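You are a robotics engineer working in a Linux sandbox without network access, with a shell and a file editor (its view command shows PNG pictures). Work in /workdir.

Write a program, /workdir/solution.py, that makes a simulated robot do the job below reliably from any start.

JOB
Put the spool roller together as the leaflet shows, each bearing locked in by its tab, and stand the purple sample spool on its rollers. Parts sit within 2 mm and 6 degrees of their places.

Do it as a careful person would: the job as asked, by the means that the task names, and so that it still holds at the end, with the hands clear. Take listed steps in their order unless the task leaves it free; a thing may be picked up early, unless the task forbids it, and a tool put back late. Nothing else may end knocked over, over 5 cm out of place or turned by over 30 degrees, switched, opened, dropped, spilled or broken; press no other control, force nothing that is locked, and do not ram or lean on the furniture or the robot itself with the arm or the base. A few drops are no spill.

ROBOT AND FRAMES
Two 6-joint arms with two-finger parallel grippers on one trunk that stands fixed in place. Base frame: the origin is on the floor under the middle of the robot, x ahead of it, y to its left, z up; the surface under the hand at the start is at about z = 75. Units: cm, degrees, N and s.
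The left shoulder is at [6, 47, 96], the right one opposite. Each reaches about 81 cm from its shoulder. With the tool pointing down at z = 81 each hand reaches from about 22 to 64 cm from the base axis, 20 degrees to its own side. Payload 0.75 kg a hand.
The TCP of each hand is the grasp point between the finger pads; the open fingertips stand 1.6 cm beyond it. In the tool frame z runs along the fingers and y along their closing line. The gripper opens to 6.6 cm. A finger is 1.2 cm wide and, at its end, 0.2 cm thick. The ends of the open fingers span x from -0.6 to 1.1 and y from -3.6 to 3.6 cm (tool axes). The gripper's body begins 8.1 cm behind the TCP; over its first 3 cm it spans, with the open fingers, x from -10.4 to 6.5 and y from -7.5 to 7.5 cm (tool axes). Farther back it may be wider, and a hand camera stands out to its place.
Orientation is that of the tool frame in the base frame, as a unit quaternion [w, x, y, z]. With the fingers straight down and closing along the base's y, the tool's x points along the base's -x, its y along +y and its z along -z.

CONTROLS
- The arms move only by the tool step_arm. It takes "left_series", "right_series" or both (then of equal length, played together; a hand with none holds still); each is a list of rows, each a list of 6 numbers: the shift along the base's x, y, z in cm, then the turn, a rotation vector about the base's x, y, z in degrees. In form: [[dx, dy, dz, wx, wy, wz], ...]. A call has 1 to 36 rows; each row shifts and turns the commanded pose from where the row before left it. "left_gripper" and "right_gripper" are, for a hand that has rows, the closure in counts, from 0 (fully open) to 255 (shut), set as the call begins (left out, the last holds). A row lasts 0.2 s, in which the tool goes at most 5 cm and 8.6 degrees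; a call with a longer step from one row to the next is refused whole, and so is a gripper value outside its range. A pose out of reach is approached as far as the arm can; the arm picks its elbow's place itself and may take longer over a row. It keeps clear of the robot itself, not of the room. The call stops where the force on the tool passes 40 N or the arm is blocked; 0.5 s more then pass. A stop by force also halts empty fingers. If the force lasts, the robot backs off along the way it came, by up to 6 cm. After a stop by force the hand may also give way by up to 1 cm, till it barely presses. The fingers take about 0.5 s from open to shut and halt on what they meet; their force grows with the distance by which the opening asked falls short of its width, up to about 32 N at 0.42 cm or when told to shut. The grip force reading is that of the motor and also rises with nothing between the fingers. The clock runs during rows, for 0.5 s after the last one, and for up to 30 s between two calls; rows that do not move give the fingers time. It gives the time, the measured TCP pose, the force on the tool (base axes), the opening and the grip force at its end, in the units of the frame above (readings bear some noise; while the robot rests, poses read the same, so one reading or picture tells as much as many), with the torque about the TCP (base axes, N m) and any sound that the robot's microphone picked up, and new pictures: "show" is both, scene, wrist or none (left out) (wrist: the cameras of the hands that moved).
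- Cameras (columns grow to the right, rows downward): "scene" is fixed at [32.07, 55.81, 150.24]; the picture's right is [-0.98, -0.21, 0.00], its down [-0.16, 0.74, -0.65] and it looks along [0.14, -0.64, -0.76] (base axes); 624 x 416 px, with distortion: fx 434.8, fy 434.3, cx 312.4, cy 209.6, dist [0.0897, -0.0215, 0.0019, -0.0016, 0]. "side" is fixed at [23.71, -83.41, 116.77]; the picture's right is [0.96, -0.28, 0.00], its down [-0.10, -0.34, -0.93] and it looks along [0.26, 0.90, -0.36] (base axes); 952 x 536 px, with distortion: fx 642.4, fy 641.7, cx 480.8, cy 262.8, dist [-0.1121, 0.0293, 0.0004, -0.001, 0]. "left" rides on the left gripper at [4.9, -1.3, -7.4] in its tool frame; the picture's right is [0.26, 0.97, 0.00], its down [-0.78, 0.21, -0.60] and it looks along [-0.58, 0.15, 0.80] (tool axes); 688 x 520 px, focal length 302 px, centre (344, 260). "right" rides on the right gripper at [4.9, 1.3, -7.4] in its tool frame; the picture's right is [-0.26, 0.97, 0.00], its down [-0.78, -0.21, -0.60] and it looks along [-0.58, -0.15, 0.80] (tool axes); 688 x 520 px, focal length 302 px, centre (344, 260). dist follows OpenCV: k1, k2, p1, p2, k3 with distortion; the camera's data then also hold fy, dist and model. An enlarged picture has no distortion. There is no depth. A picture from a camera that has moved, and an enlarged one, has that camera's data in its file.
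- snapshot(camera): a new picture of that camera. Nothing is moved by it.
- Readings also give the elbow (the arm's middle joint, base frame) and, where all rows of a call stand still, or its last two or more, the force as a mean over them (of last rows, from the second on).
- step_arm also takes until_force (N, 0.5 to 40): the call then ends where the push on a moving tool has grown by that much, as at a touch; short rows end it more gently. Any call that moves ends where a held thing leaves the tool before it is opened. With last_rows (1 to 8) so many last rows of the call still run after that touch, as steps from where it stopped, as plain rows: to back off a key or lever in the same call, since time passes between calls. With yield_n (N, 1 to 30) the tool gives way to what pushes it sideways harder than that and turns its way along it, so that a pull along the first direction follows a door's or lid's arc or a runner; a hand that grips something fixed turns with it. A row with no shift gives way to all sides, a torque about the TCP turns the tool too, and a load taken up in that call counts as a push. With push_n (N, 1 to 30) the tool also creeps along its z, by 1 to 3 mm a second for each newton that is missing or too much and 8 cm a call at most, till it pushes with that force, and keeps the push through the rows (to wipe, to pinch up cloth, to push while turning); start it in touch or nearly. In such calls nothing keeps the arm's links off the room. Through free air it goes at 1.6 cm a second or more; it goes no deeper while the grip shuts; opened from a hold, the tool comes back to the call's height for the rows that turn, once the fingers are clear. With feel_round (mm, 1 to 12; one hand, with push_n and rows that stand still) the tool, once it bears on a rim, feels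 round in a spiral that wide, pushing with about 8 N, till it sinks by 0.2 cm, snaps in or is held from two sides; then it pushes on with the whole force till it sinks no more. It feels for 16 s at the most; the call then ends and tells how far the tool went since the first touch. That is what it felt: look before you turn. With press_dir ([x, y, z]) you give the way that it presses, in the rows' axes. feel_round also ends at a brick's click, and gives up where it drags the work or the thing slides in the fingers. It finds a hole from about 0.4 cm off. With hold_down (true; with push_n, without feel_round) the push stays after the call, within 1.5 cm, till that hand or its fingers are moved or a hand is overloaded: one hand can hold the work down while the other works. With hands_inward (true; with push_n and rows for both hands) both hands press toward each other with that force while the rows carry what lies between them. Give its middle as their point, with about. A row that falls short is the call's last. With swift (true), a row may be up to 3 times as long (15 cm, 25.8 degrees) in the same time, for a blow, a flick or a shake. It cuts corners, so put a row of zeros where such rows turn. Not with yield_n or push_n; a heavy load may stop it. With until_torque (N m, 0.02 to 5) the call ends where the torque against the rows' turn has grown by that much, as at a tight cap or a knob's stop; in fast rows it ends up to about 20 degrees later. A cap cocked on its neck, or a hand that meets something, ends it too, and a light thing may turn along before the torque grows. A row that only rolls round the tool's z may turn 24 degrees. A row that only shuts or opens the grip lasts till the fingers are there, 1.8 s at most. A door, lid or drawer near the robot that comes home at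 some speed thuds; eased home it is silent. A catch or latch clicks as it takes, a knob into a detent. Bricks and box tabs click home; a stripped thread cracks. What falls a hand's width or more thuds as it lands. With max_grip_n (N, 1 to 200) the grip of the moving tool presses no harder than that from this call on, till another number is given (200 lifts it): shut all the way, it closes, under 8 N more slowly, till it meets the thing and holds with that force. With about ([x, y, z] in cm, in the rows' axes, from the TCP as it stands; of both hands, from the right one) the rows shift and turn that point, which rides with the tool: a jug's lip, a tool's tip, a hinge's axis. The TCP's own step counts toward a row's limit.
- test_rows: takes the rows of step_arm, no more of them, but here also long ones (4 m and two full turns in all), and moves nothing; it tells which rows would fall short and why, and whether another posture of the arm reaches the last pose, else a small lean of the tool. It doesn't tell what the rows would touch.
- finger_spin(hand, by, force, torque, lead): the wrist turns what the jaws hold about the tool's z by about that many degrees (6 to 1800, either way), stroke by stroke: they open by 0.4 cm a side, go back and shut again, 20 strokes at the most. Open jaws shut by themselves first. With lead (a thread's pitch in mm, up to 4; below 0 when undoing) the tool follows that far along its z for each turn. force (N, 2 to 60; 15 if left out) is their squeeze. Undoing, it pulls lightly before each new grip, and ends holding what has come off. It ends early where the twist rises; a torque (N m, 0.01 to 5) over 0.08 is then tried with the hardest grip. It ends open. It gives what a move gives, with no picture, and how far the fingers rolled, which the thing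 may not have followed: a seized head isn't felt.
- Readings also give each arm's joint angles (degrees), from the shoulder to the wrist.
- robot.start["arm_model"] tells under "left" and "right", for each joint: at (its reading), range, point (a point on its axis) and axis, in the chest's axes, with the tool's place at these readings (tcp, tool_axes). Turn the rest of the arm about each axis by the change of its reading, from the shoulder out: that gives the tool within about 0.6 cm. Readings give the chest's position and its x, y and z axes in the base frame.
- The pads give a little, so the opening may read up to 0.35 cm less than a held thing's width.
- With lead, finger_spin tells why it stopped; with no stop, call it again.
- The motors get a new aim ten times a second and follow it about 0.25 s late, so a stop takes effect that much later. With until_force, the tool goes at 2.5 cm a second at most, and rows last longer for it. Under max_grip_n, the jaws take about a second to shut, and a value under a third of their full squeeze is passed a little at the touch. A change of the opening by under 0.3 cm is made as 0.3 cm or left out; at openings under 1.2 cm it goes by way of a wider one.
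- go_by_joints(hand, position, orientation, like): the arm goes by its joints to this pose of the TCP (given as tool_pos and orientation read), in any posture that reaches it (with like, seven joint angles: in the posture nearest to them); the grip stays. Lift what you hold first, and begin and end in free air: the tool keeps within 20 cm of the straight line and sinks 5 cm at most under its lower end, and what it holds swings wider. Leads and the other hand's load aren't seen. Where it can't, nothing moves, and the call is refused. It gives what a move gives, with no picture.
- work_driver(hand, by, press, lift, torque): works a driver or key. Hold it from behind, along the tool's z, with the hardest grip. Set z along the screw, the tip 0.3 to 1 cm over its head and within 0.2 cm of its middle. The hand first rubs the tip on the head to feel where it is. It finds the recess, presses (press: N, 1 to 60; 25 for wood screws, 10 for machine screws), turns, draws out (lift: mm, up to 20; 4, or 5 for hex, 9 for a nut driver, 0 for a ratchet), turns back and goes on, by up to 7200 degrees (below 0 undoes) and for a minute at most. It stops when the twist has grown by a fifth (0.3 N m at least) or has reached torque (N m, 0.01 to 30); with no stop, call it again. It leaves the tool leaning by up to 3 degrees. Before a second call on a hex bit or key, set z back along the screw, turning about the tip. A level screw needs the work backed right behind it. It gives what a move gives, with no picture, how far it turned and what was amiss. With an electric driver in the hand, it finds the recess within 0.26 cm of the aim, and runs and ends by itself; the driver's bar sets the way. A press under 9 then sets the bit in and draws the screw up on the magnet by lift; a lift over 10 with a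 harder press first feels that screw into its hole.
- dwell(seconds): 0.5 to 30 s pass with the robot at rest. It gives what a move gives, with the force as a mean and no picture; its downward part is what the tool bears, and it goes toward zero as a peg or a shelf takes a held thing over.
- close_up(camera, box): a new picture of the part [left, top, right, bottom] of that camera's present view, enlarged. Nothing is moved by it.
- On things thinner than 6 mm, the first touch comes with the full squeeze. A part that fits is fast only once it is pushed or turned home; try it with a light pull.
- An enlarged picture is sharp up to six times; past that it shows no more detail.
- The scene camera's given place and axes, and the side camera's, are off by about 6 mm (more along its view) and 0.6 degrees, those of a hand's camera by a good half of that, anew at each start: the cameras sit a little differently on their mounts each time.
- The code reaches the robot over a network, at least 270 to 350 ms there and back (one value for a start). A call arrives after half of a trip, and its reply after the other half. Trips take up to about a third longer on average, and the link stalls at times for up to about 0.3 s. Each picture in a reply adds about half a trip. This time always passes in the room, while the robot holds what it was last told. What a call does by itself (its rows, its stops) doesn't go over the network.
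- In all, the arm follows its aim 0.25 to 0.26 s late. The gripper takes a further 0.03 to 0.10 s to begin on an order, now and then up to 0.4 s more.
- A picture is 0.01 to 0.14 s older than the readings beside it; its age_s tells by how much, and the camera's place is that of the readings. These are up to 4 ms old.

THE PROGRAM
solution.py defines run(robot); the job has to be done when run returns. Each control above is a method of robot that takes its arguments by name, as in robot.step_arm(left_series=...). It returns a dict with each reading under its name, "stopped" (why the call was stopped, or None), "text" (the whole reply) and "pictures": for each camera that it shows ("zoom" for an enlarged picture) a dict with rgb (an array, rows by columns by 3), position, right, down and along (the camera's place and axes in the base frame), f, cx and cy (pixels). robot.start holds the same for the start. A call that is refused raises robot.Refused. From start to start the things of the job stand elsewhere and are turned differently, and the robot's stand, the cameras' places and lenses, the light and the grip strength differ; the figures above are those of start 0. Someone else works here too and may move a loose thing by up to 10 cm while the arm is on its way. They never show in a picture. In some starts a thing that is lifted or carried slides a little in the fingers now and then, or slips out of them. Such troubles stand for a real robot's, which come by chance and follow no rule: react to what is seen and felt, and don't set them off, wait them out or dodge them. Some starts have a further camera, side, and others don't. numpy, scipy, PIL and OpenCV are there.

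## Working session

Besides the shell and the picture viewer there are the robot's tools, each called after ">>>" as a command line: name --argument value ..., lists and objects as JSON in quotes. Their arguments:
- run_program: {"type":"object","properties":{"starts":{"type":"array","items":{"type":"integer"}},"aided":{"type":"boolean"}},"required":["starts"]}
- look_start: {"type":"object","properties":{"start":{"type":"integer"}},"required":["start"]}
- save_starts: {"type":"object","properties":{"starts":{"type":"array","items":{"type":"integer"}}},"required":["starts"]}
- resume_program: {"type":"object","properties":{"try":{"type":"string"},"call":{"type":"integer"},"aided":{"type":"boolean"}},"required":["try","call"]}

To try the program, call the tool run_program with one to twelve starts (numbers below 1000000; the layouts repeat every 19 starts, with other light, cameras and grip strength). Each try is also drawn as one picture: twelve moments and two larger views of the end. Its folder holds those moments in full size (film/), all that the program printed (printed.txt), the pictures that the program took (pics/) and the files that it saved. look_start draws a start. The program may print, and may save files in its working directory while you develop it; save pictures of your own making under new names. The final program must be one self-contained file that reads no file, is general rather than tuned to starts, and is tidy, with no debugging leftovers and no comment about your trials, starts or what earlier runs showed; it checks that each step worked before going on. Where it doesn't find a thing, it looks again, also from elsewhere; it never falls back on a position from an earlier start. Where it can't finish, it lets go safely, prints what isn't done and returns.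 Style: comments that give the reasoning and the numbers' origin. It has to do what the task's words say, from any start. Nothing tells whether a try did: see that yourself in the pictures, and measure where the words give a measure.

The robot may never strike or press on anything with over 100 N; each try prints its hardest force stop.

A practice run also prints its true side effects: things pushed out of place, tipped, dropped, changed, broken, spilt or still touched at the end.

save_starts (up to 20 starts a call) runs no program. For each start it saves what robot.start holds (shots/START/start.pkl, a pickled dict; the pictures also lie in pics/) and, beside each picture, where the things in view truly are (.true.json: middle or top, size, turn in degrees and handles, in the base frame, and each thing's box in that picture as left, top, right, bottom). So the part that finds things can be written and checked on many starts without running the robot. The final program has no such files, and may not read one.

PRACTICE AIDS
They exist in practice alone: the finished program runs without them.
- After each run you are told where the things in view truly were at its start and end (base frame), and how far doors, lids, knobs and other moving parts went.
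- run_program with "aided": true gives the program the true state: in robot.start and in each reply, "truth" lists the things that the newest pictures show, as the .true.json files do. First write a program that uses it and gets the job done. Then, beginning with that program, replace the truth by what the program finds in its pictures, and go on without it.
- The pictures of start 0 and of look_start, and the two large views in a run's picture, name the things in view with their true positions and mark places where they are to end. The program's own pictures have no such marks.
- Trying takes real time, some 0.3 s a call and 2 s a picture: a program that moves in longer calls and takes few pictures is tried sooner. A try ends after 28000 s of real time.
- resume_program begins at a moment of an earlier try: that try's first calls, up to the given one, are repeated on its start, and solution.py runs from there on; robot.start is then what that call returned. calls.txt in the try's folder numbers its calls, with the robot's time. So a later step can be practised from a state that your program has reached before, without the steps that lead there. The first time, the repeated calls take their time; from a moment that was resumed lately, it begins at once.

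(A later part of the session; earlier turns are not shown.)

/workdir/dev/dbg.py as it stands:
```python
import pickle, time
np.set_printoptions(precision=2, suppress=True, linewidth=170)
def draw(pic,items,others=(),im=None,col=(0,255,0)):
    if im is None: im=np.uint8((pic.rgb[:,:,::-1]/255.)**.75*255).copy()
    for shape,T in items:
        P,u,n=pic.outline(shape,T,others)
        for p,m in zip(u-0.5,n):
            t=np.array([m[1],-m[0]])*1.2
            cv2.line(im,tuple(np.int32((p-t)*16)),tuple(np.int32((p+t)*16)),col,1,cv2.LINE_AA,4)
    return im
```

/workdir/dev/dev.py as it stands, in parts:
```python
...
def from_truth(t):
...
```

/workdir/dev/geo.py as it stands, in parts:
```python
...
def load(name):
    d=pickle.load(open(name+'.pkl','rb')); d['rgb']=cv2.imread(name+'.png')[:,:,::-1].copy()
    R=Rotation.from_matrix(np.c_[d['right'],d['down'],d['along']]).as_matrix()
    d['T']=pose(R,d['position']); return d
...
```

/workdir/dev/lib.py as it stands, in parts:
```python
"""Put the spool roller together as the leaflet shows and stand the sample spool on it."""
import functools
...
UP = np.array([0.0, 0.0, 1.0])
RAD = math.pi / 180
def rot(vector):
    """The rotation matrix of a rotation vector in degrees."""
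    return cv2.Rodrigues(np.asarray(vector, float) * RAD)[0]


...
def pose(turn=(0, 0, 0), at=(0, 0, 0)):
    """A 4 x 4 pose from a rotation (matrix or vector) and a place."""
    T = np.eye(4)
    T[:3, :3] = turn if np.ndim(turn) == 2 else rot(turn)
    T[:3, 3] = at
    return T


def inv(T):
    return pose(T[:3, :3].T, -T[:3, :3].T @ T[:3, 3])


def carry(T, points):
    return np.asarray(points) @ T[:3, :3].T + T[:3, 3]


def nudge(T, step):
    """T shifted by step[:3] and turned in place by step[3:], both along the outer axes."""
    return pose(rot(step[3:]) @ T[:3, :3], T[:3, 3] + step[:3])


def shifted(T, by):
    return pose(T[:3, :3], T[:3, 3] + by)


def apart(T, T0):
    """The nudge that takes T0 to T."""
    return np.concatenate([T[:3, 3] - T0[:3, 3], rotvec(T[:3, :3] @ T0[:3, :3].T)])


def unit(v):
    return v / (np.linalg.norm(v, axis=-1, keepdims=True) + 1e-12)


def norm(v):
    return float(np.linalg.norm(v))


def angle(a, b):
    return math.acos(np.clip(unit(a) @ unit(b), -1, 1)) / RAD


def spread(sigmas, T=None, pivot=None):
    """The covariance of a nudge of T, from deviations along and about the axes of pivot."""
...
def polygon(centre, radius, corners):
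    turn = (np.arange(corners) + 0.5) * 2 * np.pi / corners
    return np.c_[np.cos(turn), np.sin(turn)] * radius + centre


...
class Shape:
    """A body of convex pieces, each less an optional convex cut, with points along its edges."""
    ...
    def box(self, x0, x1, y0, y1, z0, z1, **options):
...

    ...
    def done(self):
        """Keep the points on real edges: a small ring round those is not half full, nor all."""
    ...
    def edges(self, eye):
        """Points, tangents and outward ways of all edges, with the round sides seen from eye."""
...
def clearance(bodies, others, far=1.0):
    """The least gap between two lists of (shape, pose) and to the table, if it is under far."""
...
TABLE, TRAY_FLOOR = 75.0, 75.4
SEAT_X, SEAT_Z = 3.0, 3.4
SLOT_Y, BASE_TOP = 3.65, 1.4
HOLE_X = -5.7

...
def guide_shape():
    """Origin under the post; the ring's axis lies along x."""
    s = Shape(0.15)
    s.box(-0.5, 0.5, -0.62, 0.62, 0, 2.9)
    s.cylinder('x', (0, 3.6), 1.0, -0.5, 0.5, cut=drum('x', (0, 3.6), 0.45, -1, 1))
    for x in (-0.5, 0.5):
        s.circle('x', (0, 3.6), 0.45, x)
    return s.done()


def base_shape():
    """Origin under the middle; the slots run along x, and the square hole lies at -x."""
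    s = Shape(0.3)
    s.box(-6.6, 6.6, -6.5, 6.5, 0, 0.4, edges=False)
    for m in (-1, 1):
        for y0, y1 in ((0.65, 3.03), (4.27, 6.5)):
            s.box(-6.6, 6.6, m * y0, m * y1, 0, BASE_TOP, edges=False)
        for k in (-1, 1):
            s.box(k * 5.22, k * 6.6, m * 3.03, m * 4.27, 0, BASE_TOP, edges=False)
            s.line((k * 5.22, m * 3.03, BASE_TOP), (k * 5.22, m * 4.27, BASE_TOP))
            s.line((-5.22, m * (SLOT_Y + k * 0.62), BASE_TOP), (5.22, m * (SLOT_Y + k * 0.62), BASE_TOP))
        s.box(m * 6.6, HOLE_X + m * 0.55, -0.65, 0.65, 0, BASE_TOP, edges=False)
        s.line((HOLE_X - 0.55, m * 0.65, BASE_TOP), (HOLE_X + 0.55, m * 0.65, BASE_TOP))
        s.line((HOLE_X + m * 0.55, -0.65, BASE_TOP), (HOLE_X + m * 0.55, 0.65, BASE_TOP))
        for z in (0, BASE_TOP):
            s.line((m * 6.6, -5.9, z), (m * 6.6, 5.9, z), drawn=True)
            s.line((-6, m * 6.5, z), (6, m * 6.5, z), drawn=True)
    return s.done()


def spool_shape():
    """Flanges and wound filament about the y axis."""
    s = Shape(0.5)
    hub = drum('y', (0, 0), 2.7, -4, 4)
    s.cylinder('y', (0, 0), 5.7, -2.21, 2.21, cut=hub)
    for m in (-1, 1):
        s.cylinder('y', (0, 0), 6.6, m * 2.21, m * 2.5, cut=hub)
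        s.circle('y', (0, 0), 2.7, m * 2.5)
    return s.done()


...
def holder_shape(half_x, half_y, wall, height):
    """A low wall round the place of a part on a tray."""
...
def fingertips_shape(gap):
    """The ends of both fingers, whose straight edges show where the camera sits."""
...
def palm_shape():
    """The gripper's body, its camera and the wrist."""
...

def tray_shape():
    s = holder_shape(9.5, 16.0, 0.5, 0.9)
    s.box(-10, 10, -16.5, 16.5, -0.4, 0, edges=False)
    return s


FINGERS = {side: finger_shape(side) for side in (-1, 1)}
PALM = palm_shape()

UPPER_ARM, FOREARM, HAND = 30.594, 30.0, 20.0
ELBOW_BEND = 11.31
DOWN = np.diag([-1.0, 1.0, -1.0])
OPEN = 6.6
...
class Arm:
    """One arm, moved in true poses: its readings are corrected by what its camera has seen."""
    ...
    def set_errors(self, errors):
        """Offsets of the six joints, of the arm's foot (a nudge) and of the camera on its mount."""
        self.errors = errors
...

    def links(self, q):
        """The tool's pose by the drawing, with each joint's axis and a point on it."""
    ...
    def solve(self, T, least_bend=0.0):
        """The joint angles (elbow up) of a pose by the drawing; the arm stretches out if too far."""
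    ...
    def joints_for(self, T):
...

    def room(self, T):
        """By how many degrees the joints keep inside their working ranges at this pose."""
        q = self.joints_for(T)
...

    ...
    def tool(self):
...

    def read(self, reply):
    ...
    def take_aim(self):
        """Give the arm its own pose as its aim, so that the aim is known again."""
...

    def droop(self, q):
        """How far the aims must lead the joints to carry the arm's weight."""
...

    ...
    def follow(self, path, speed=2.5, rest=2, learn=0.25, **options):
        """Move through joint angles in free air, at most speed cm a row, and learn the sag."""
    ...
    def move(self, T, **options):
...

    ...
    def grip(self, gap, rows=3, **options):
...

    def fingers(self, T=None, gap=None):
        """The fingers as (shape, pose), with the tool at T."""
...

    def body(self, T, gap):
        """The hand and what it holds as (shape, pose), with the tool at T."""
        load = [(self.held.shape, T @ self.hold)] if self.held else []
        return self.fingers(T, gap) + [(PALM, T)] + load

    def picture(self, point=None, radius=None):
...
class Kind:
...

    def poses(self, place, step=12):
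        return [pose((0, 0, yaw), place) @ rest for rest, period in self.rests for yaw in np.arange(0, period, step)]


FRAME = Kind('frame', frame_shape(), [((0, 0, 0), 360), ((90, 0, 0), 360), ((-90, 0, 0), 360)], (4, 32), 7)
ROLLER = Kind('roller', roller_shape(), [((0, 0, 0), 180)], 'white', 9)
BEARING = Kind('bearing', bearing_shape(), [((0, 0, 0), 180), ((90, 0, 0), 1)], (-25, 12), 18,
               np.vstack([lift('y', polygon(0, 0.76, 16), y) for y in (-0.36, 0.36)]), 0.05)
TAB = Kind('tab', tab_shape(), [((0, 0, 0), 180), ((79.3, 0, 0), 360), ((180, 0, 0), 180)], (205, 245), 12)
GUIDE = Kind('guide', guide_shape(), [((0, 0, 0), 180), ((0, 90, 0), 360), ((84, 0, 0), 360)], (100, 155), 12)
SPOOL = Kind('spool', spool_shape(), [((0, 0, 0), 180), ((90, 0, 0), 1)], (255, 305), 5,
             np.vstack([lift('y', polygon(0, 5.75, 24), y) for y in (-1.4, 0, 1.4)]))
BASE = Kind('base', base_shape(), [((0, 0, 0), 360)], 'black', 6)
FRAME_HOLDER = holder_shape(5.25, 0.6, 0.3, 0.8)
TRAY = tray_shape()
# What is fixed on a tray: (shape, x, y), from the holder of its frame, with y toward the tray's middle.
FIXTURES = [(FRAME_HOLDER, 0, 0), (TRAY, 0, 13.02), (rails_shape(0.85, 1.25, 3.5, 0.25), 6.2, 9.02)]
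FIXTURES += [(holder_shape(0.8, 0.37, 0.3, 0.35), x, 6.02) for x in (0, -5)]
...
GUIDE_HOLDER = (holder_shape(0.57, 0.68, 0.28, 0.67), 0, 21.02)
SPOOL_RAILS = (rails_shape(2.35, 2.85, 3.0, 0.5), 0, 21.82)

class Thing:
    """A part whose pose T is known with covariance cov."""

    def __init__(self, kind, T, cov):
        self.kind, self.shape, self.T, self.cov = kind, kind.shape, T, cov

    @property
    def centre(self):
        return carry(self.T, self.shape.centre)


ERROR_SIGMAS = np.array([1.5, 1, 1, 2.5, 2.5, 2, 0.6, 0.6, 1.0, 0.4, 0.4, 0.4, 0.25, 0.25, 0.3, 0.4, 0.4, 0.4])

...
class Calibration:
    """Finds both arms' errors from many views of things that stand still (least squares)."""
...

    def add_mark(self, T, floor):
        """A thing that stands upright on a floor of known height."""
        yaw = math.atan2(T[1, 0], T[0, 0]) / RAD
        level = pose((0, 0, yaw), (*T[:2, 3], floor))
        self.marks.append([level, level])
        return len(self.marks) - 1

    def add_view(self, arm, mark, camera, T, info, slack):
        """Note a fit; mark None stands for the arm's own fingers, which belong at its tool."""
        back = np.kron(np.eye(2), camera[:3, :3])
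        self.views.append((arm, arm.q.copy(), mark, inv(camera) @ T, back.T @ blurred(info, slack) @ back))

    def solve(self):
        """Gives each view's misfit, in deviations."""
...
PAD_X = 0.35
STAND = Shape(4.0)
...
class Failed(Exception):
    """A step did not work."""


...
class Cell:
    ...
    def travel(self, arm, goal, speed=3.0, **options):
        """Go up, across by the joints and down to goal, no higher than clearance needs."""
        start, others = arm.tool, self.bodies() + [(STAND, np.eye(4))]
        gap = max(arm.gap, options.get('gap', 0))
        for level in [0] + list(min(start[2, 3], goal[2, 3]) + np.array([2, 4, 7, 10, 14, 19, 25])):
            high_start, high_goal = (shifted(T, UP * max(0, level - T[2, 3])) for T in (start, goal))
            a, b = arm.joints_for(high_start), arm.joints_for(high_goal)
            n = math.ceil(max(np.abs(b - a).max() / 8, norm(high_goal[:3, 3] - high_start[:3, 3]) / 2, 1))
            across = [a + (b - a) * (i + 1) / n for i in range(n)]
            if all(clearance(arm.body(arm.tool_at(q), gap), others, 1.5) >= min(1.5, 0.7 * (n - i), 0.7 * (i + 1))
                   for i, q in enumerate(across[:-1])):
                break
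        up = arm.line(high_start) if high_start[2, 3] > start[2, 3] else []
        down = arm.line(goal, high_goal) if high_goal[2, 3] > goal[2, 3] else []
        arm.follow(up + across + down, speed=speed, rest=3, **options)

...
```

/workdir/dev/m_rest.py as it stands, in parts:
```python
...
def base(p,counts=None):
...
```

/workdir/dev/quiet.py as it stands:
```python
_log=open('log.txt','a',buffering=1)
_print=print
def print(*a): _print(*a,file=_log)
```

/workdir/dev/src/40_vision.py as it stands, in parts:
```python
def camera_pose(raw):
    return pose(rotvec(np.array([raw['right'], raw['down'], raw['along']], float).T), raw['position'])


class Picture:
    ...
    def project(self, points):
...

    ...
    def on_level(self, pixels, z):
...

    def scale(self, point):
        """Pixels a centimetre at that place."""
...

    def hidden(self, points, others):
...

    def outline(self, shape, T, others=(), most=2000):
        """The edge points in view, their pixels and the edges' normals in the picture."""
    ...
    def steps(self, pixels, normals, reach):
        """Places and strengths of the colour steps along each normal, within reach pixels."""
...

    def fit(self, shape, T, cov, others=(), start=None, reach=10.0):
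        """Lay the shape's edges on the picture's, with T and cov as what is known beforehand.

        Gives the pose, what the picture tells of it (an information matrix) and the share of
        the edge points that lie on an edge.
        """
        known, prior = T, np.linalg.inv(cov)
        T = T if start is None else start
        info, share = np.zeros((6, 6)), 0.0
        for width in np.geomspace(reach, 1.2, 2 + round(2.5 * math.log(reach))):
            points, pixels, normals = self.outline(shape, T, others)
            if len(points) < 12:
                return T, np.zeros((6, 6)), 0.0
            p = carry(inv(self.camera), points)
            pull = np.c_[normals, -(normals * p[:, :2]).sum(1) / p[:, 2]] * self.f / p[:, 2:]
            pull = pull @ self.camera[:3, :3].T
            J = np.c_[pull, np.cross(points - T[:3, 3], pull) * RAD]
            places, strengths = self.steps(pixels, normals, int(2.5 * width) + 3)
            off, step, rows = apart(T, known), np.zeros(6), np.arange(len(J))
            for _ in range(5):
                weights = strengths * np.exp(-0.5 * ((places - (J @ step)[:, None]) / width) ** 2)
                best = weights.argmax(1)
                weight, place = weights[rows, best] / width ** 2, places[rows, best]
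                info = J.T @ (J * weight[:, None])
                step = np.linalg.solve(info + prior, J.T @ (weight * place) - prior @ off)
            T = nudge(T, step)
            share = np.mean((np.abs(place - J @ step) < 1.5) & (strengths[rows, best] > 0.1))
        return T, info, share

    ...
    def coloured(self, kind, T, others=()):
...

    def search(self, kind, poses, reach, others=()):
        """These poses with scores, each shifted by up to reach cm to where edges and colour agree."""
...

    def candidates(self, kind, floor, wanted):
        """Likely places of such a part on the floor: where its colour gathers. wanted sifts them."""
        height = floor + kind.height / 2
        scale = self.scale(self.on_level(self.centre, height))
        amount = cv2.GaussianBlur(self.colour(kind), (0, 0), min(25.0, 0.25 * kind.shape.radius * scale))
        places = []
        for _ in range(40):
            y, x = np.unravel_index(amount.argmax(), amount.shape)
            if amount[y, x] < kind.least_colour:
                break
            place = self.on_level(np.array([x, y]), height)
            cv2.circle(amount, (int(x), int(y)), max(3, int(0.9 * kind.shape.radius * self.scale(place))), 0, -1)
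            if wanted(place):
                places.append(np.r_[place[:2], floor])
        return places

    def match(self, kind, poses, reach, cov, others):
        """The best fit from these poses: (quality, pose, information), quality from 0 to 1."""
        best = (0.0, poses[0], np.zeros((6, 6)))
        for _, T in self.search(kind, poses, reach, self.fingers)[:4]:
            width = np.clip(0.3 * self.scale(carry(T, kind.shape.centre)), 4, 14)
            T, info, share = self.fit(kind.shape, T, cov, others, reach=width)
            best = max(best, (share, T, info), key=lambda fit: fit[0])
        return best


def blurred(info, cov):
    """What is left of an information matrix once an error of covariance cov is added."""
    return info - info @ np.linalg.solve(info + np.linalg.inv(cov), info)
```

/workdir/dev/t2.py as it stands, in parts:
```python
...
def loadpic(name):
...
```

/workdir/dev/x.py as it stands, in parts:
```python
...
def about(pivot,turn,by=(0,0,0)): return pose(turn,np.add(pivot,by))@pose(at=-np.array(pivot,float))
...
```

View /tmp/m.png

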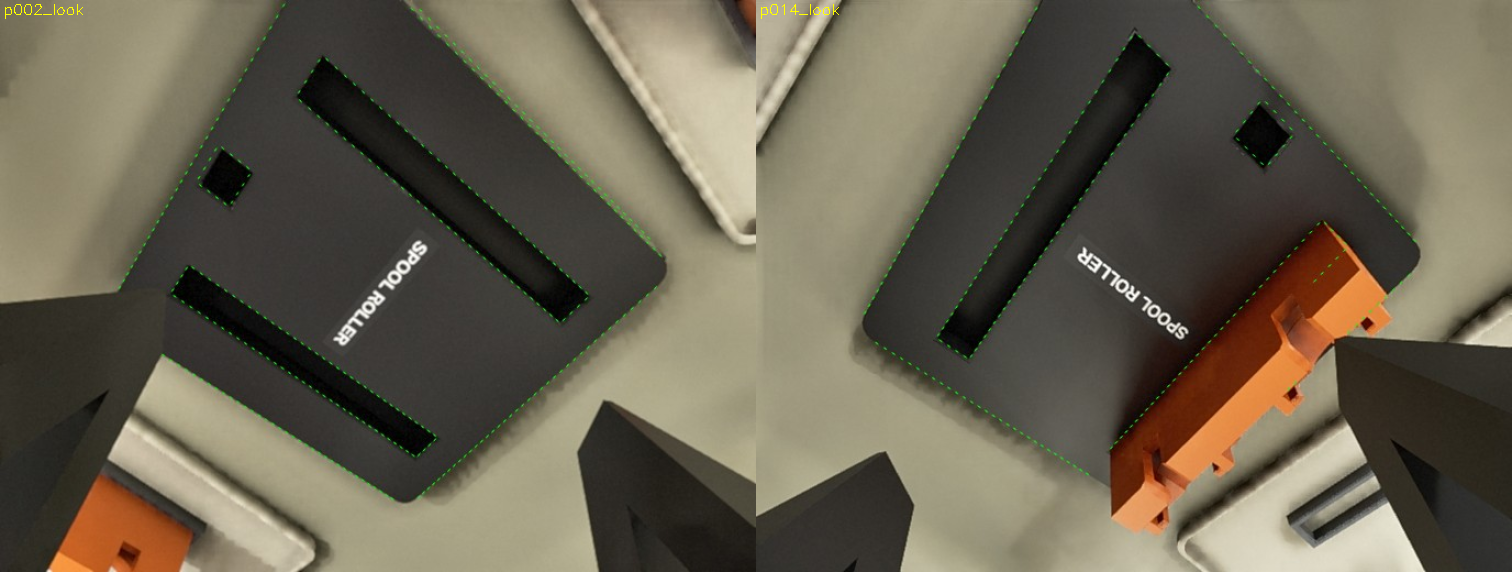

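```bash
cd /workdir/dev; cat > t10.py <<'EOF'
exec(open('t2.py').read().split("def pair")[0])
exec("def from_truth"+open('dev.py').read().split("def from_truth")[1].split("def calibrate")[0])
TR=pickle.load(open('truth.pkl','rb'))
E={'hole-':((-6.25,-.45),(-6.25,.45)),'hole+':((-5.15,-.45),(-5.15,.45)),'holeY+':((-6,.65),(-5.3,.65)),'holeY-':((-6,-.65),(-5.3,-.65)),'X-':((-6.6,-5),(-6.6,5)),'X+':((6.6,-5),(6.6,5))}
for m in(-1,1):
    E['in%d'%m]=((-4.8,m*3.03),(4.8,m*3.03)); E['out%d'%m]=((-4.8,m*4.27),(4.8,m*4.27)); E['Y%d'%m]=((-5,m*6.5),(5,m*6.5))
    for k in(-1,1): E['end%d%d'%(k,m)]=((k*5.22,m*3.2),(k*5.22,m*4.1))
R={k:[] for k in E}; Z=[]
for r in sorted(glob.glob('../runs/00[78]_*')):
    lay=int(r.split('start')[1])%19; log,errs,marks,views,drawn=pickle.load(open(r+'/log.pkl','rb'))
    tr=[from_truth(t) for t in TR[lay] if from_truth(t)]; frs=sorted([T for k,T in tr if k is FRAME],key=lambda T:-T[1,3]); B=[T for k,T in tr if k is BASE][0]
    for k,h in enumerate(('left','right')):
        for f in sorted(glob.glob(f'{r}/{h}_scan[01].png')):
            pic,d=loadpic(f[:-4]); T=marks[h]@inv(frs[k])@B
            if len(pic.outline(BASE.shape,T,pic.fingers)[0])<190: continue
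            q,T,info=pic.match(BASE,[T,T@pose((0,0,180))],1.5,spread([.3,.3,.3,.3,.3,3]),pic.fingers)
            if q<.85: continue
            Z.append(T[2,3])
            for name,(a,b) in E.items():
                P=carry(T,np.c_[np.linspace(a,b,8),[1.4]*8]); u=pic.project(P); ok=~pic.hidden(P,pic.fingers)&(u>8).all(1)&(u<pic.size-8).all(1)
                if ok.sum()<6: continue
                n=np.tile(unit(u[-1]-u[0])[::-1]*[-1,1],(8,1)); pl,st=pic.steps(u,n,6); i=st.argmax(1); o=pl[np.arange(8),i]; ok&=st.max(1)>.1
                if ok.sum()<5: continue
                Q=carry(inv(T),pic.on_level(u+o[:,None]*n,T[2,3]+1.4))[ok]; R[name].append(np.median(Q[:,0 if a[0]==b[0] else 1]))
print(len(Z),np.percentile(Z,[10,50,90]))
for k,v in R.items(): print(k,len(v),np.percentile(v,[20,50,80]) if v else '')
EOF
python3 t10.py
```

```text
17 [74.61 74.82 74.9 ]
hole- 6 [-6.23 -6.16 -6.12]
hole+ 6 [-5.13 -5.13 -5.12]
holeY+ 7 [0.59 0.62 0.62]
holeY- 6 [-0.63 -0.62 -0.61]
X- 4 [-6.7  -6.65 -6.63]
X+ 7 [6.6  6.61 6.62]
in-1 6 [-3.03 -3.02 -3.02]
out-1 6 [-4.28 -4.27 -4.27]
Y-1 7 [-6.51 -6.5  -6.5 ]
end-1-1 5 [-5.31 -5.26 -5.25]
end1-1 9 [5.22 5.25 5.25]
in1 8 [3.03 3.04 3.05]
out1 9 [4.28 4.29 4.31]
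Y1 9 [6.51 6.52 6.62]
end-11 8 [-5.34 -5.23 -5.19]
end11 11 [5.23 5.23 5.26]
```

```bash
cd /workdir/runs/015_start9; sed -n '/CHECKPOINT tabright/,$p' log.txt | grep -v "peck\|final" | cut -c1-110 | head -20; grep -n "guide" -A12 ../../dev/m_rest.py | sed -n 1,30p | cut -c1-200; python3 -c "
import pickle; print(pickle.load(open('/workdir/dev/guide_fit.pkl','rb'))[0])"
```

```text
CHECKPOINT tabright call 578
seek guide search [-0.02  0.41  0.    0.    0.    4.  ] fit [-0.03 -0.03  0.01  0.04  0.01 -4.05] 0.89 p043_se
look guide [ 0.   -0.02  0.01 -0.23 -0.07 -0.04] 0.92 sd [0.01 0.06 0.03 0.97 0.13 0.18] p044_look
clear 0.5498926315789429 0.09999999999999465 room 19.681425630911903
at [-0.01 -0.02 -0.01  0.02 -0.05 -0.19] shut [ 0.03 -0.07  0.   -0.29 -0.05 -0.19] gap 0.97 33.7
hand [-0.08  0.02 -0.07  0.33 -0.78 -0.17] 0.84 p045_hand
hand [ 0.03 -0.   -0.04 -0.11 -0.1   0.34] 0.83 p046_hand
look base [-0.01  0.04  0.01 -0.09 -0.27  0.21] 0.96 sd [0.01 0.01 0.02 0.29 0.23 0.07] p047_look
CHECKPOINT guidehover call 592
clear -0.03309758047915501
hand [ 0.01 -0.01 -0.04 -0.08  0.04  0.57] 0.84 p048_hand
look base [ 0.02  0.01  0.09  0.05 -0.65 -0.11] 0.96 sd [0.01 0.01 0.02 0.33 0.2  0.08] p049_look
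hand [-0.    0.   -0.   -0.01 -0.02 -0.16] 0.84 p050_hand
look base [ 0.   -0.01  0.04  0.13 -0.45 -0.22] 0.93 sd [0.01 0.01 0.02 0.26 0.19 0.08] p051_look
hand [-0.    0.    0.   -0.06  0.02  0.03] 0.83 p052_hand
look base [ 0.    0.09  0.02 -0.11 -0.4  -0.33] 0.95 sd [0.01 0.01 0.02 0.26 0.19 0.08] p053_look
hand [-0.01  0.    0.01 -0.03 -0.06 -0.03] 0.8 p054_hand
look base [-0.04  0.09  0.03 -0.18 -0.31 -0.63] 0.95 sd [0.01 0.01 0.02 0.25 0.19 0.09] p055_look
hand [ 0.   -0.   -0.01 -0.03 -0.04  0.15] 0.81 p056_hand
look base [ 0.05  0.07 -0.01 -0.22 -0.24 -0.41] 0.91 sd [0.01 0.01 0.02 0.27 0.2  0.09] p057_look
26:def guide(p,counts=None):
27-    s=Shape(0.15,counts); cut=prism_planes('x',ngon([0,p['cz']],p['ri']),-1,1)
28-    s.box(-p['tx'],p['tx'],-p['ty'],p['ty'],0,p['cz']-.7); s.cyl('x',[0,p['cz']],1.0,-p['t'],p['t'],cut=cut)
29-    for m in(-1,1): s.circle('x',[0,p['cz']],p['ri'],m*p['t'])
30-    ring(s,p['a'],p['b'],p['w'],p['h'],0); return s
31-def base(p,counts=None):
32-    s=Shape(0.25,counts); X,Y,H=p['X'],6.5,p['H']; y0,y1,sl=p['y0'],p['y1'],p['sl']; c=p['c']
33-    s.box(-X,X,-Y,Y,0,p['fl'],edges=False)
34-    for m in(-1,1):
35-        s.box(-X,X,m*y1,m*Y,0,H,edges=False); s.box(m*sl,m*X,y0,y1,0,H,edges=False); s.box(m*sl,m*X,-y1,-y0,0,H,edges=False)
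36-        s.box(-X,X,m*p['g'],m*y0,0,H,edges=False)
37-        for z in(p['z0'],H):
38-            s.line([m*X,-Y+c,z],[m*X,Y-c,z],True); s.line([-X+c,m*Y,z],[X-c,m*Y,z],True)
--
61: 'guide':(guide,dict(tx=.5,ty=.5,t=.5,cz=3.6,ri=.4,a=.53,b=.6,w=.3,h=.7),'004_start1/g',(0,2,3),[46,42.4,75.4],lambda c:(c[...,1]>1.4*c[...,0])|(c.max(2)<90)),
62- 'base':(base,dict(X=6.6,H=1.4,y0=3.15,y1=4.35,sl=5.25,c=.6,fl=.3,g=.55,gx=-5.6,z0=0.0),'004_start5/a',range(7),[41.5,-13.9,75],lambda c:c.max(2)<100),
63- 'spool':(spool,dict(r=5.8,ri=2.6,f0=2.25,f1=2.5),'004_start5/s',range(4),[42.1,-50.2,75.4],lambda c:(c.max(2)<70)|(c[...,2]>1.3*c[...,1])),
64-}
65-if __name__=='__main__':
66-    ims=[]
67-    for name in sys.argv[1:]:
68-        make,par,pre,idx,p,mf=J[name]
69-        yaw={'base':-17,'spool':3}.get(name,-2)
70-        if name=='tab': p=[40.2,32.4,75.4]
71-        ds=[load(f'../runs/{pre}{i}z') for i in idx]
72-        W=pose(rot([0,0,yaw]),p); sh=make(par).done()
73-        Ts=[coarse(d,sh,inv(corr(d,'left' if 'start1' in pre else 'right'))@W,mf(d['rgb'].astype(float))) for d in ds]
[array([[ 0.96981796,  0.15933214, -0.18457083,  1.67315213],
       [ 0.23145159, -0.3634389 ,  0.90240918, -4.92362805],
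       [ 0.07670256, -0.91789184, -0.38934725, 18.33300892],
       [ 0.        ,  0.        ,  0.        ,  1.        ]]), array([[-0.20118598,  0.9726136 ,  0.11639154, -0.78000922],
       [ 0.974946  ,  0.18731067,  0.11997921, -2.33768647],
       [ 0.09489204,  0.13761361, -0.98593002, 17.56363924],
       [ 0.        ,  0.        ,  0.        ,  1.        ]]), array([[-0.84053288,  0.54130263, -0.02226987, -0.05669134],
       [ 0.2585982 ,  0.43699315,  0.86148939, -5.2437022 ],
       [ 0.47605825,  0.7183512 , -0.50728699, 17.81374441],
       [ 0.        ,  0.        ,  0.        ,  1.        ]])]
```

```bash
cd /workdir/dev; python3 - <<'EOF'
p='src/20_shapes.py'; s=open(p).read()
s=s.replace("SLOT_Y, BASE_TOP = 3.65, 1.4\nHOLE_X = -5.7","SLOT_Y, SLOT_FLOOR, BASE_TOP = 3.65, 0.4, 1.3\nHOLE_X = -5.64")
a=s.index("def base_shape"); b=s.index("def spool_shape")
t=s[a:b].replace("5.22","5.24").replace("0.65","0.62").replace("0.55","0.52").replace("0, 0.4, edges","0, SLOT_FLOOR, edges")
s=s[:a]+t+s[b:]
s=s.replace("s.box(-0.5, 0.5, -0.62, 0.62, 0, 2.9)","s.box(-0.5, 0.5, -0.6, 0.6, 0, 2.9)")
s=s.replace('''def tray_shape():
    s = holder_shape(9.5, 16.0, 0.5, 0.9)
    s.box(-10, 10, -16.5, 16.5, -0.4, 0, edges=False)
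    return s
''','''def block(*bounds):
    s = Shape(2.0)
    s.box(*bounds)
    return s.done()


def tray_shape():
    s = holder_shape(9.5, 16.0, 0.5, 0.9)
    s.box(-10, 10, -16.5, 16.5, -0.4, 0, edges=False)
    return s
''')
s=s.replace("PALM = palm_shape()","PALM = palm_shape()\nFOREARM_BODY = block(-3, 3, -3, 3, 0, 30)\nSTAND = block(0, 12.5, -60, 60, 76, 92)")
open(p,'w').write(s)

p='src/10_geo.py'; s=open(p).read()
s=s.replace('''def apart(T, T0):''','''def about(pivot, turn, by=(0, 0, 0)):
    """The motion that turns about a point and then shifts."""
    return pose(turn, np.add(pivot, by)) @ pose(at=np.negative(pivot))


def heading(T):
    return math.atan2(T[1, 0], T[0, 0]) / RAD


def level(T, z):
    """T set upright at that height."""
    return pose((0, 0, heading(T)), (*T[:2, 3], z))


def apart(T, T0):''')
s+='''def blurred(info, cov):
    """What is left of an information matrix once an error of covariance cov is added."""
    return info - info @ np.linalg.solve(info + np.linalg.inv(cov), info)


def fuse(expected, cov, seen, info):
    """Weigh a pose seen against one expected; gives the result and their misfit in deviations."""
    miss = apart(seen, expected)
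    step = np.linalg.solve(np.linalg.inv(cov) + info, info @ miss)
    return nudge(expected, step), math.sqrt(max(0.0, miss @ blurred(info, cov) @ miss))


'''
open(p,'w').write(s)

p='src/40_vision.py'; s=open(p).read()
s=s[:s.index('def blurred')]
a=s.index('    def match'); 
s=s[:a]+'''    def in_view(self, shape, T, others):
        """The share of the shape's outline that is in the picture and not hidden by others."""
        points, _, outward = shape.edges(carry(inv(T), self.camera[:3, 3]))
        points = carry(T, (points + 0.03 * outward)[::3])
        points = points[~self.hidden(points, [(shape, T)])]
        pixels = self.project(points)
        return np.mean((pixels > 3).all(1) & (pixels < self.size - 4).all(1) & ~self.hidden(points, others))

    def best_fit(self, shape, starts, cov, others):
        """The best fit from several poses. The size of a thing tells its distance only to about 1 %."""
        fits = []
        for T in starts:
            width = np.clip(0.3 * self.scale(carry(T, shape.centre)), 4, 14)
            fits.append(self.fit(shape, T, cov, others, reach=width))
        T, info, share = max(fits, key=lambda fit: fit[2])
        sight = np.r_[carry(T, shape.centre) - self.camera[:3, 3], 0, 0, 0]
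        return T, blurred(info, spread([0.01] * 3 + [0.1] * 3) + np.outer(sight, sight) * 0.01 ** 2), share

    def match(self, kind, poses, reach, others, tries=4):
        """Search round these poses and fit the best few."""
        found = [T for _, T in self.search(kind, poses, reach, self.fingers)[:tries]]
        return self.best_fit(kind.shape, found or poses[:1], LOOSE, others)


'''
s=s.replace("def camera_pose","LOOSE = spread([0.5, 0.5, 0.4, 6, 6, 6])\n\n\ndef camera_pose")
s=s.replace("def fit(self, shape, T, cov, others=(), start=None, reach=10.0):","def fit(self, shape, T, cov, others=(), reach=10.0):").replace("        T = T if start is None else start\n","")
open(p,'w').write(s)

p='src/50_kinds.py'; s=open(p).read()
s=s.replace('''    def poses(self, place, step=12):''','''    def settled(self, T, floor):
        """The pose nearest to T in which the part rests on that floor."""
        up = T[:3, :3] @ min((rest[2, :3] for rest, _ in self.rests), key=lambda up: angle(up, T[2, :3]))
        T = about(carry(T, self.shape.centre), unit(np.cross(up, UP)) * angle(up, UP)) @ T
        return shifted(T, UP * (floor - carry(T, self.shape.points)[:, 2].min()))

    def poses(self, place, step=12):''')
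a=s.index("class Thing")
s=s[:a]+'''class Thing:
    """A part at pose T. Once it is built in, seat is its pose on the base."""

    def __init__(self, kind, T):
        self.kind, self.shape, self.T, self.seat = kind, kind.shape, T, None

    @property
    def centre(self):
        return carry(self.T, self.shape.centre)


'''
s=s.replace("TRAY = tray_shape()","TRAY = tray_shape()\nPARTS = {FRAME: 2, SPOOL: 1, BASE: 1, TAB: 4, GUIDE: 1, ROLLER: 2, BEARING: 4}")
open(p,'w').write(s)

p='src/60_calib.py'; s=open(p).read()
a=s.index("    def add_mark"); b=s.index("    def add_view")
s=s[:a]+'''    def add_mark(self, T):
        """A thing whose height and tilt are known, as it rests on a floor."""
        self.marks.append([T, T])
        return len(self.marks) - 1

'''+s[b:]
open(p,'w').write(s)

p='src/30_arm.py'; s=open(p).read()
s=s.replace('''        return self.fingers(T, gap) + [(PALM, T)] + load
''','''        _, axes, points = self.links(self.joints_for(T) + self.errors[:6])
        along = unit(points[3] - points[2])
        forearm = self.foot @ pose(np.array([np.cross(axes[2], along), axes[2], along]).T, points[2])
        return self.fingers(T, gap) + [(PALM, T), (FOREARM_BODY, forearm)] + load
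''')
open(p,'w').write(s)
EOF
cat > src/70_cell.py <<'EOF'
class Failed(Exception):
    """A step did not work."""


def back_off(T, by):
    return T @ pose(at=(0, 0, -by))


def sight(azimuth, tilt):
    """The way from a thing to a camera that stands at that azimuth, tilt degrees off the vertical."""
    return rot((0, 0, azimuth)) @ rot((0, tilt, 0)) @ UP


class Bench:
    """Both arms and what is known of the things on the bench: moving, looking and finding."""

    def __init__(self, robot):
        self.robot = robot
        self.arms = self.left, self.right = Arm(robot, 'left'), Arm(robot, 'right')
        self.things, self.trays, self.fixtures = [], [], []

    def all(self, kind):
        return [thing for thing in self.things if thing.kind is kind]

    def other(self, arm):
        return self.right if arm is self.left else self.left

    def bodies(self, *without):
        skip = [*without] + [arm.held for arm in self.arms]
        return [(t.shape, t.T) for t in self.things if t not in skip] + self.fixtures

    def floor(self, point):
        """The height of what lies under a point: a tray, or else the bench."""
        inside = [np.abs(carry(inv(tray), point)[:2] - (0, TRAY_Y)) < (10, 16.5) for tray in self.trays]
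        return TRAY_FLOOR if not self.trays or np.all(inside, axis=1).any() else TABLE

    def travel(self, arm, goal, speed=3.0, **options):
        """Go up, across by the joints and down to goal, no higher than clearance needs."""
        other = self.other(arm)
        if norm(other.tool[:2, 3] - goal[:2, 3]) < 28 and not options.pop('together', False):
            self.park(other)
        start, others = arm.tool, self.bodies() + [(STAND, np.eye(4))] + other.body(other.tool, other.gap)
        gap, ways = max(arm.gap, options.get('gap', 0)), []
        for height in min(start[2, 3], goal[2, 3]) + np.array([0, 2, 4, 7, 10, 14, 19, 25]):
            high_start, high_goal = (shifted(T, UP * max(0, height - T[2, 3])) for T in (start, goal))
            a, b = arm.joints_for(high_start), arm.joints_for(high_goal)
            n = math.ceil(max(np.abs(b - a).max() / 8, norm(high_goal[:3, 3] - high_start[:3, 3]) / 2, 1))
            path = arm.line(high_start) if high_start[2, 3] > start[2, 3] else []
            path += [a + (b - a) * (i + 1) / n for i in range(n)]
            path += arm.line(goal, high_goal) if high_goal[2, 3] > goal[2, 3] else []
            short = 0.0
            for T in map(arm.tool_at, path):
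                # The arm trails its aim by a good centimetre at speed; near the ends it is slow.
                wanted = min(1.5, 0.3 * norm(T[:3, 3] - start[:3, 3]), 0.3 * norm(T[:3, 3] - goal[:3, 3]))
                short += wanted - clearance(arm.body(T, gap), others, wanted) if wanted > 0.1 else 0
            ways.append((short, path))
            if short < 0.01:
                break
        arm.follow(min(ways, key=lambda way: way[0])[1], speed=speed, rest=3, **options)
        if np.abs(arm.aim - arm.q - arm.droop(arm.q)).max() > 3:
            arm.take_aim()
            arm.move(goal)

    def park(self, arm):
        goal = pose(DOWN, (27, 36 * arm.side, 103))
        if norm(arm.tool[:3, 3] - goal[:3, 3]) > 3:
            self.travel(arm, goal, 4.0, together=True)

    def view(self, arm, target, way, distance):
        """Bring the camera to about that way from target, which then shows just past the fingertips.

        Gives False if the arm can't.
        """
        eye = arm.mount[:3, 3]
        line = unit(np.array([PAD_X, 0, 6.0]) - eye)
        poses = []
        for yaw, pitch, roll in itertools.product(range(-180, 180, 20), range(-30, 51, 10), (-25, 0, 25)):
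            R = rot((0, 0, yaw)) @ rot((0, -pitch, 0)) @ rot((roll, 0, 0)) @ DOWN
            T = pose(R, target - R @ (eye + line * distance))
            off = angle(-R @ line, way)
            if off < 35 and T[2, 3] > TABLE + 10:
                poses.append((off + 0.1 * abs(roll) + 0.04 * np.abs(arm.joints_for(T) - arm.q).max(), T))
        others = self.bodies() + [(STAND, np.eye(4))]
        for _, T in sorted(poses, key=lambda p: p[0]):
            if arm.room(T) > 2 and clearance(arm.body(T, OPEN), others, 3) >= 3:
                self.travel(arm, T, 4.0, **({} if arm.held else {'gap': OPEN}))
                return True
        return False

    def blockers(self, arm, picture, *without):
        """What may hide a thing from this arm's camera."""
        load = [(arm.held.shape, arm.tool @ arm.hold)] if arm.held and arm.held not in without else []
        other = self.other(arm)
        return picture.fingers + load + self.bodies(*without) + other.body(other.tool, other.gap)

    def rested(self, kind, T, info):
        """A pose seen, made exact by the floor that the part rests on, unless it leans on something."""
        level = kind.settled(T, self.floor(carry(T, kind.shape.centre)))
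        fused, misfit = fuse(level, spread([2, 2, 0.07, 1, 1, 20]), T, info)
        return fused if misfit < 4 else T

    def look(self, arm, thing, reach=0.0, picture=None):
        """Find a loose thing again within reach of where it was, from where the arm is."""
        picture = picture or arm.picture(thing.centre, thing.shape.radius + 0.5 + reach)
        others = self.blockers(arm, picture, thing)
        if picture.in_view(thing.shape, thing.T, others) < 0.35:
            return False
        turned = [about(thing.centre, (0, 0, yaw)) @ thing.T for yaw in ((-10, 0, 10) if reach else (0,))]
        T, info, share = picture.match(thing.kind, turned, max(reach, 0.2), others, 2)
        if share > SURE:
            thing.T = self.rested(thing.kind, T, info)
        return share > SURE

    def recognise(self, arm, kind, poses, reach):
        """Take an enlarged picture of a likely place, and note the part if it is there."""
        picture = arm.picture(carry(poses[0], kind.shape.centre), kind.shape.radius + reach)
        others = self.blockers(arm, picture)
        T, info, share = picture.match(kind, poses, reach, others)
        if kind is BASE and share > 0.6:
            # Only the square hole tells the base's two ends apart.
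            T, info, share = picture.best_fit(kind.shape, [T @ pose((0, 0, a)) for a in (0, 90, 180, 270)], LOOSE, others)
        if share < SURE or picture.in_view(kind.shape, T, others) < 0.65:
            return None
        if picture.coloured(kind, T, others) < (0.25 if kind.painted else 0.7):
            return None
        T = self.rested(kind, T, info) if self.trays else T
        if clearance([(kind.shape, shifted(T, 0.2 * UP))], [(t.shape, t.T) for t in self.things], 0.1) < -0.25:
            return None
        self.things.append(Thing(kind, T))
        return self.things[-1]

    def scan(self, arm, target, kinds, radius=13):
        """Look for the missing parts of these kinds in a picture round target."""
        picture = arm.picture(target, radius)
        front = min([tray[0, 3] for tray in self.trays] or [25]) - 12

        def wanted(place):
            # The floor of the room, in front of the bench, is reddish too.
            return front < place[0] < 72 and not picture.hidden(place[None], self.blockers(arm, picture))[0]

        for kind in kinds:
            if len(self.all(kind)) >= PARTS[kind]:
                continue
            for place in picture.candidates(kind, self.floor(target)):
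                if len(self.all(kind)) >= PARTS[kind] or not wanted(place):
                    continue
                place[2] = self.floor(place)
                others = self.blockers(arm, picture)
                T, _, share = picture.match(kind, kind.poses(place), 0.6 * kind.shape.radius + 0.4, others)
                if share > 0.55 and picture.coloured(kind, T, others) > (0.1 if kind.painted else 0.5):
                    place = np.r_[carry(T, kind.shape.centre)[:2], place[2]]
                    self.recognise(arm, kind, [T] + kind.poses(place), 0.3 * kind.shape.radius + 0.5)

    def missing(self, kinds=PARTS):
        return [kind for kind in kinds if len(self.all(kind)) < PARTS[kind]]

    def hunt(self, kinds, targets, radius=13, distance=30, rounds=4):
        """Look at these places, from a new side in each round, till no part of these kinds is missing."""
        for turn, target in itertools.product(range(rounds), targets):
            if not self.missing(kinds):
                break
            for arm in sorted(self.arms, key=lambda arm: (bool(arm.held), norm(target - arm.shoulder))):
                home = math.atan2(*(arm.shoulder - target)[1::-1]) / RAD
                way = sight(home + arm.side * (10, 170, 80, -70)[turn % 4], (25, 15, 25, 20)[turn % 4])
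                if self.view(arm, target, way, distance):
                    self.scan(arm, target, kinds, radius)
                    break
        return not self.missing(kinds)

    def find_again(self, thing):
        """Hunt for a thing that is not where it was: there first, then in wider and wider rings."""
        self.things.remove(thing)
        middle, known = np.r_[thing.centre[:2], TABLE + 1], list(self.things)
        for radius, count in ((0, 1), (9, 4), (20, 8)):
            targets = [middle + np.r_[p, 0] for p in polygon(0, radius, count)]
            if self.hunt([thing.kind], targets, rounds=2):
                found, = (t for t in self.things if t not in known)
                thing.T = found.T
                self.things[self.things.index(found)] = thing
                return
        raise Failed(f'a {thing.kind.name} is not to be found')

    def calibrate(self):
        """Find the two frames, and from many views of them what each arm's readings are off by."""
        targets = [np.array([x, y, TABLE + 3.0]) for x, y in ((42, 14), (42, -18), (50, 0), (34, 0), (42, 28), (42, -32))]
        if not self.hunt([FRAME], targets, radius=22, distance=40):
            raise Failed('the two side frames are not to be found')
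        frames = sorted(self.all(FRAME), key=lambda frame: -frame.centre[1])
        calibration, marks = Calibration(self.arms), {}
        # Eight views with the hand turned and tilted in all ways fix an arm's errors; a view of
        # the other arm's frame then puts both arms into the same world.
        own = ((0, 30, 24), (50, 20, 19), (100, 40, 26), (75, 5, 22), (30, 50, 24), (-20, 10, 30), (-70, 25, 22), (-120, 10, 20))
        for arm, frame, views in ((self.left, frames[0], own), (self.right, frames[1], own),
                                  (self.right, frames[0], ((0, 35, 36), (-30, 40, 40))),
                                  (self.left, frames[1], ((0, 35, 36), (-30, 40, 40)))):
            good = 0
            for turn, tilt, distance in views * 2:
                if good == len(views):
                    break
                home = math.atan2(*(arm.shoulder - frame.centre)[1::-1]) / RAD
                if not self.view(arm, frame.centre, sight(home - arm.side * turn, tilt), distance):
                    continue
                reach = 3.5 if good < 2 else 1.2
                picture = arm.picture(frame.centre, 5.3 + reach)
                others = picture.fingers + [(FRAME_HOLDER, frame.T)] * (good >= 2)
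                turned = [about(frame.centre, (0, 0, yaw)) @ frame.T for yaw in (-10, -5, 0, 5, 10)]
                T, _, share = picture.match(FRAME, turned, reach, picture.fingers, 3)
                T, info, share = picture.fit(FRAME.shape, T, spread([1, 1, 1, 4, 4, 4]),
                                             picture.fingers + [(FRAME_HOLDER, T)], 5)
                if share < SURE:
                    before = frame.centre
                    self.find_again(frame)
                    if norm(frame.centre - before) > (4 if good < 2 else 1):
                        marks.pop(frame, None)
                    continue
                if frame not in marks:
                    marks[frame] = calibration.add_mark(FRAME.settled(T, TRAY_FLOOR))
                calibration.add_view(arm, marks[frame], picture.camera, T, info, spread([0.015] * 3 + [0.08] * 3))
                calibration.solve()
                for thing, mark in marks.items():
                    thing.T = calibration.marks[mark][0]
                good += 1
                if views is own and good in (6, 8):
                    self.view_fingers(arm, calibration, 3.0 if good == 6 else OPEN)
            if good < len(views) // 2:
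                raise Failed(f'the {arm.name} camera has too few good views of a frame')
        self.trays = [level(frame.T, TRAY_FLOOR) for frame in frames]
        self.lay_fixtures()

    def lay_fixtures(self):
        self.fixtures = [(shape, tray @ pose(at=(x * side, y, 0))) for tray, side in zip(self.trays, (1, -1))
                         for shape, x, y in FIXTURES + [GUIDE_HOLDER if side > 0 else SPOOL_RAILS]]

    def view_fingers(self, arm, calibration, gap):
        """The fingertips in the picture tell where the camera sits on the hand."""
        if gap < OPEN:
            arm.grip(gap)
        picture = arm.picture(carry(arm.tool, (0.3, 0, 0.6)), max(2.4, 0.375 * gap + 1))
        T, info, share = picture.fit(fingertips_shape(arm.gap), arm.tool, spread([0.15] * 3 + [0.4] * 3), reach=12)
        if share > 0.8:
            calibration.add_view(arm, None, picture.camera, T, info, spread([0.01, 0.01, 0.03, 0.4, 0.4, 0.4]))
            calibration.solve()

    def survey(self):
        """Find all parts: on the trays, and the base between them."""
        between = (self.trays[0][:3, 3] + self.trays[1][:3, 3]) / 2
        for tray in self.trays[::-1]:
            self.hunt(PARTS, [carry(tray, (0, y, 1)) for y in (21, 9)], rounds=1)
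        self.hunt([BASE], [between + (x, y, 1) for x, y in ((6, 0), (14, 0), (6, 7), (6, -7))], 18, 34)
        targets = [carry(tray, (x, y, 1)) for tray in self.trays[::-1] for x, y in ((0, 10), (0, 22))]
        if not self.hunt(PARTS, targets):
            self.hunt(PARTS, [t + (x, 0, 0) for t in targets + [between] for x in (-9, 9)], rounds=2)
        if self.missing():
            raise Failed('not to be found: ' + ', '.join(kind.name for kind in self.missing()))


EOF
python3 - <<'EOF'
p='src/50_kinds.py'; s=open(p).read()
s=s.replace("(TRAY, 0, 13.02)","(TRAY, 0, TRAY_Y)").replace("TRAY = tray_shape()","TRAY, TRAY_Y = tray_shape(), 13.02\nPAD_X = 0.35\nSURE = 0.7")
open(p,'w').write(s)
p='src/40_vision.py'; s=open(p).read()
s=s.replace("def candidates(self, kind, floor, wanted):","def candidates(self, kind, floor):").replace(" wanted sifts them.","").replace('''            if wanted(place):
                places.append(np.r_[place[:2], floor])
''','''            places.append(place)
''')
open(p,'w').write(s)
EOF
mv dev.py olddev.py
cat > dev.py <<'EOF'
# ---- dev helpers
import traceback
class Proxy:
    def __init__(s,robot): s.r=robot; s.start=robot.start; s.Refused=robot.Refused; s.n=0; s.t=0
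    def __getattr__(s,k):
        f=getattr(s.r,k)
        def g(**a):
            s.n+=1; r=f(**a); s.t=r.get('t',s.t); return r
        return g
KINDS={k.name:k for k in PARTS}
NP=[0]; LAST={}
def keep(name,pic,items=(),others=(),raw=False):
    NP[0]+=1; n=f'p{NP[0]:03d}_{name}'
    cv2.imwrite(n+'.jpg',draw(pic,items,others),[1,88])
    if raw: cv2.imwrite(n+'.png',pic.rgb[:,:,::-1]); pickle.dump(dict(f=pic.f,cx=pic.centre[0],cy=pic.centre[1],camera=pic.camera,fingers=[T for _,T in pic.fingers],T=[T for _,T in items]),open(n+'.pkl','wb'))
    return n
def checkpoint(b,name):
    ix=lambda t: b.things.index(t) if t in b.things else None
    pickle.dump(dict(n=b.robot.n,arms=[dict(errors=a.errors,aim=a.aim,sag=a.sag,drawn=a.drawn_mount,held=ix(a.held),hold=getattr(a,'hold',None),q=a.q) for a in b.arms],
        things=[(t.kind.name,t.T,t.seat) for t in b.things],trays=b.trays),open(f'cp_{name}.pkl','wb'))
    print('CHECKPOINT',name,'call',b.robot.n,'t %.0f cpu %.0f'%(b.robot.t,time.process_time()))
def restore(cls,robot,path):
    d=pickle.load(open(path,'rb')); robot.n=d['n']
    pics={a:dict(right=(1,0,0),down=(0,1,0),along=(0,0,1),position=(0,0,0)) for a in('left','right')}
    robot.start=dict(robot.start,pictures=pics); b=cls(robot)
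    b.things=[Thing(KINDS[k],T) for k,T,c in d['things']]; b.trays=d['trays']; b.lay_fixtures()
    for t,x in zip(b.things,d['things']): t.seat=x[2]
    for a,s in zip(b.arms,d['arms']):
        a.drawn_mount=s['drawn']; a.set_errors(s['errors']); a.aim=s['aim']; a.sag=s['sag']; a.hold=s['hold']; a.held=None if s['held'] is None else b.things[s['held']]; a.q=s['q']
    return b
def wrap(cls,name,after):
    f=getattr(cls,name)
    def g(self,*a,**k):
        r=f(self,*a,**k); after(self,r,*a,**k); return r
    setattr(cls,name,g)
def _bf(pic,r,shape,starts,cov,others): LAST.update(pic=pic,shape=shape,T=r[0],share=r[2],others=others)
wrap(Picture,'best_fit',_bf)
def last(name,raw=False):
    L=LAST; return 'share %.2f view %.2f '%(L['share'],L['pic'].in_view(L['shape'],L['T'],L['others']))+keep(name,L['pic'],[(L['shape'],L['T'])],L['others'],raw)
wrap(Bench,'recognise',lambda b,r,arm,kind,*a: print('recognise',arm.name,kind.name,'YES' if r else 'no',carry(LAST['T'],kind.shape.centre),'col %.2f'%LAST['pic'].coloured(kind,LAST['T'],LAST['others']),last('rec_'+kind.name+('_y' if r else '_n'))))
wrap(Bench,'scan',lambda b,r,arm,target,*a: print('scan',arm.name,target,'t %.0f cpu %.0f'%(b.robot.t,time.process_time()),[k.name for k in b.missing()]))
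wrap(Calibration,'solve',lambda c,r: print('cal',c.views[-1][0].name,c.views[-1][2],'mis %.1f max %.1f'%(r[-1],r.max())))
wrap(Bench,'view',lambda b,r,arm,target,way,d: r or print('no view',arm.name,target,way,d))
EOF
cat > e13.py <<'EOF'
def run(robot):
    b=Bench(Proxy(robot))
    try:
        for a in b.arms: a.take_aim()
        for a in b.arms: b.park(a)
        b.calibrate(); print([a.errors for a in b.arms]); checkpoint(b,'cal'); b.survey()
    except Exception: print(traceback.format_exc())
    for a in b.arms: b.park(a)
    checkpoint(b,'survey')
    for t in b.things: print('thing',t.kind.name,t.centre,t.T[2,:3],round(heading(t.T)))
EOF
./build.sh dbg.py quiet.py dev.py e13.py; python3 -c "exec(open('lib.py').read())"
```

```text
(no output)
```

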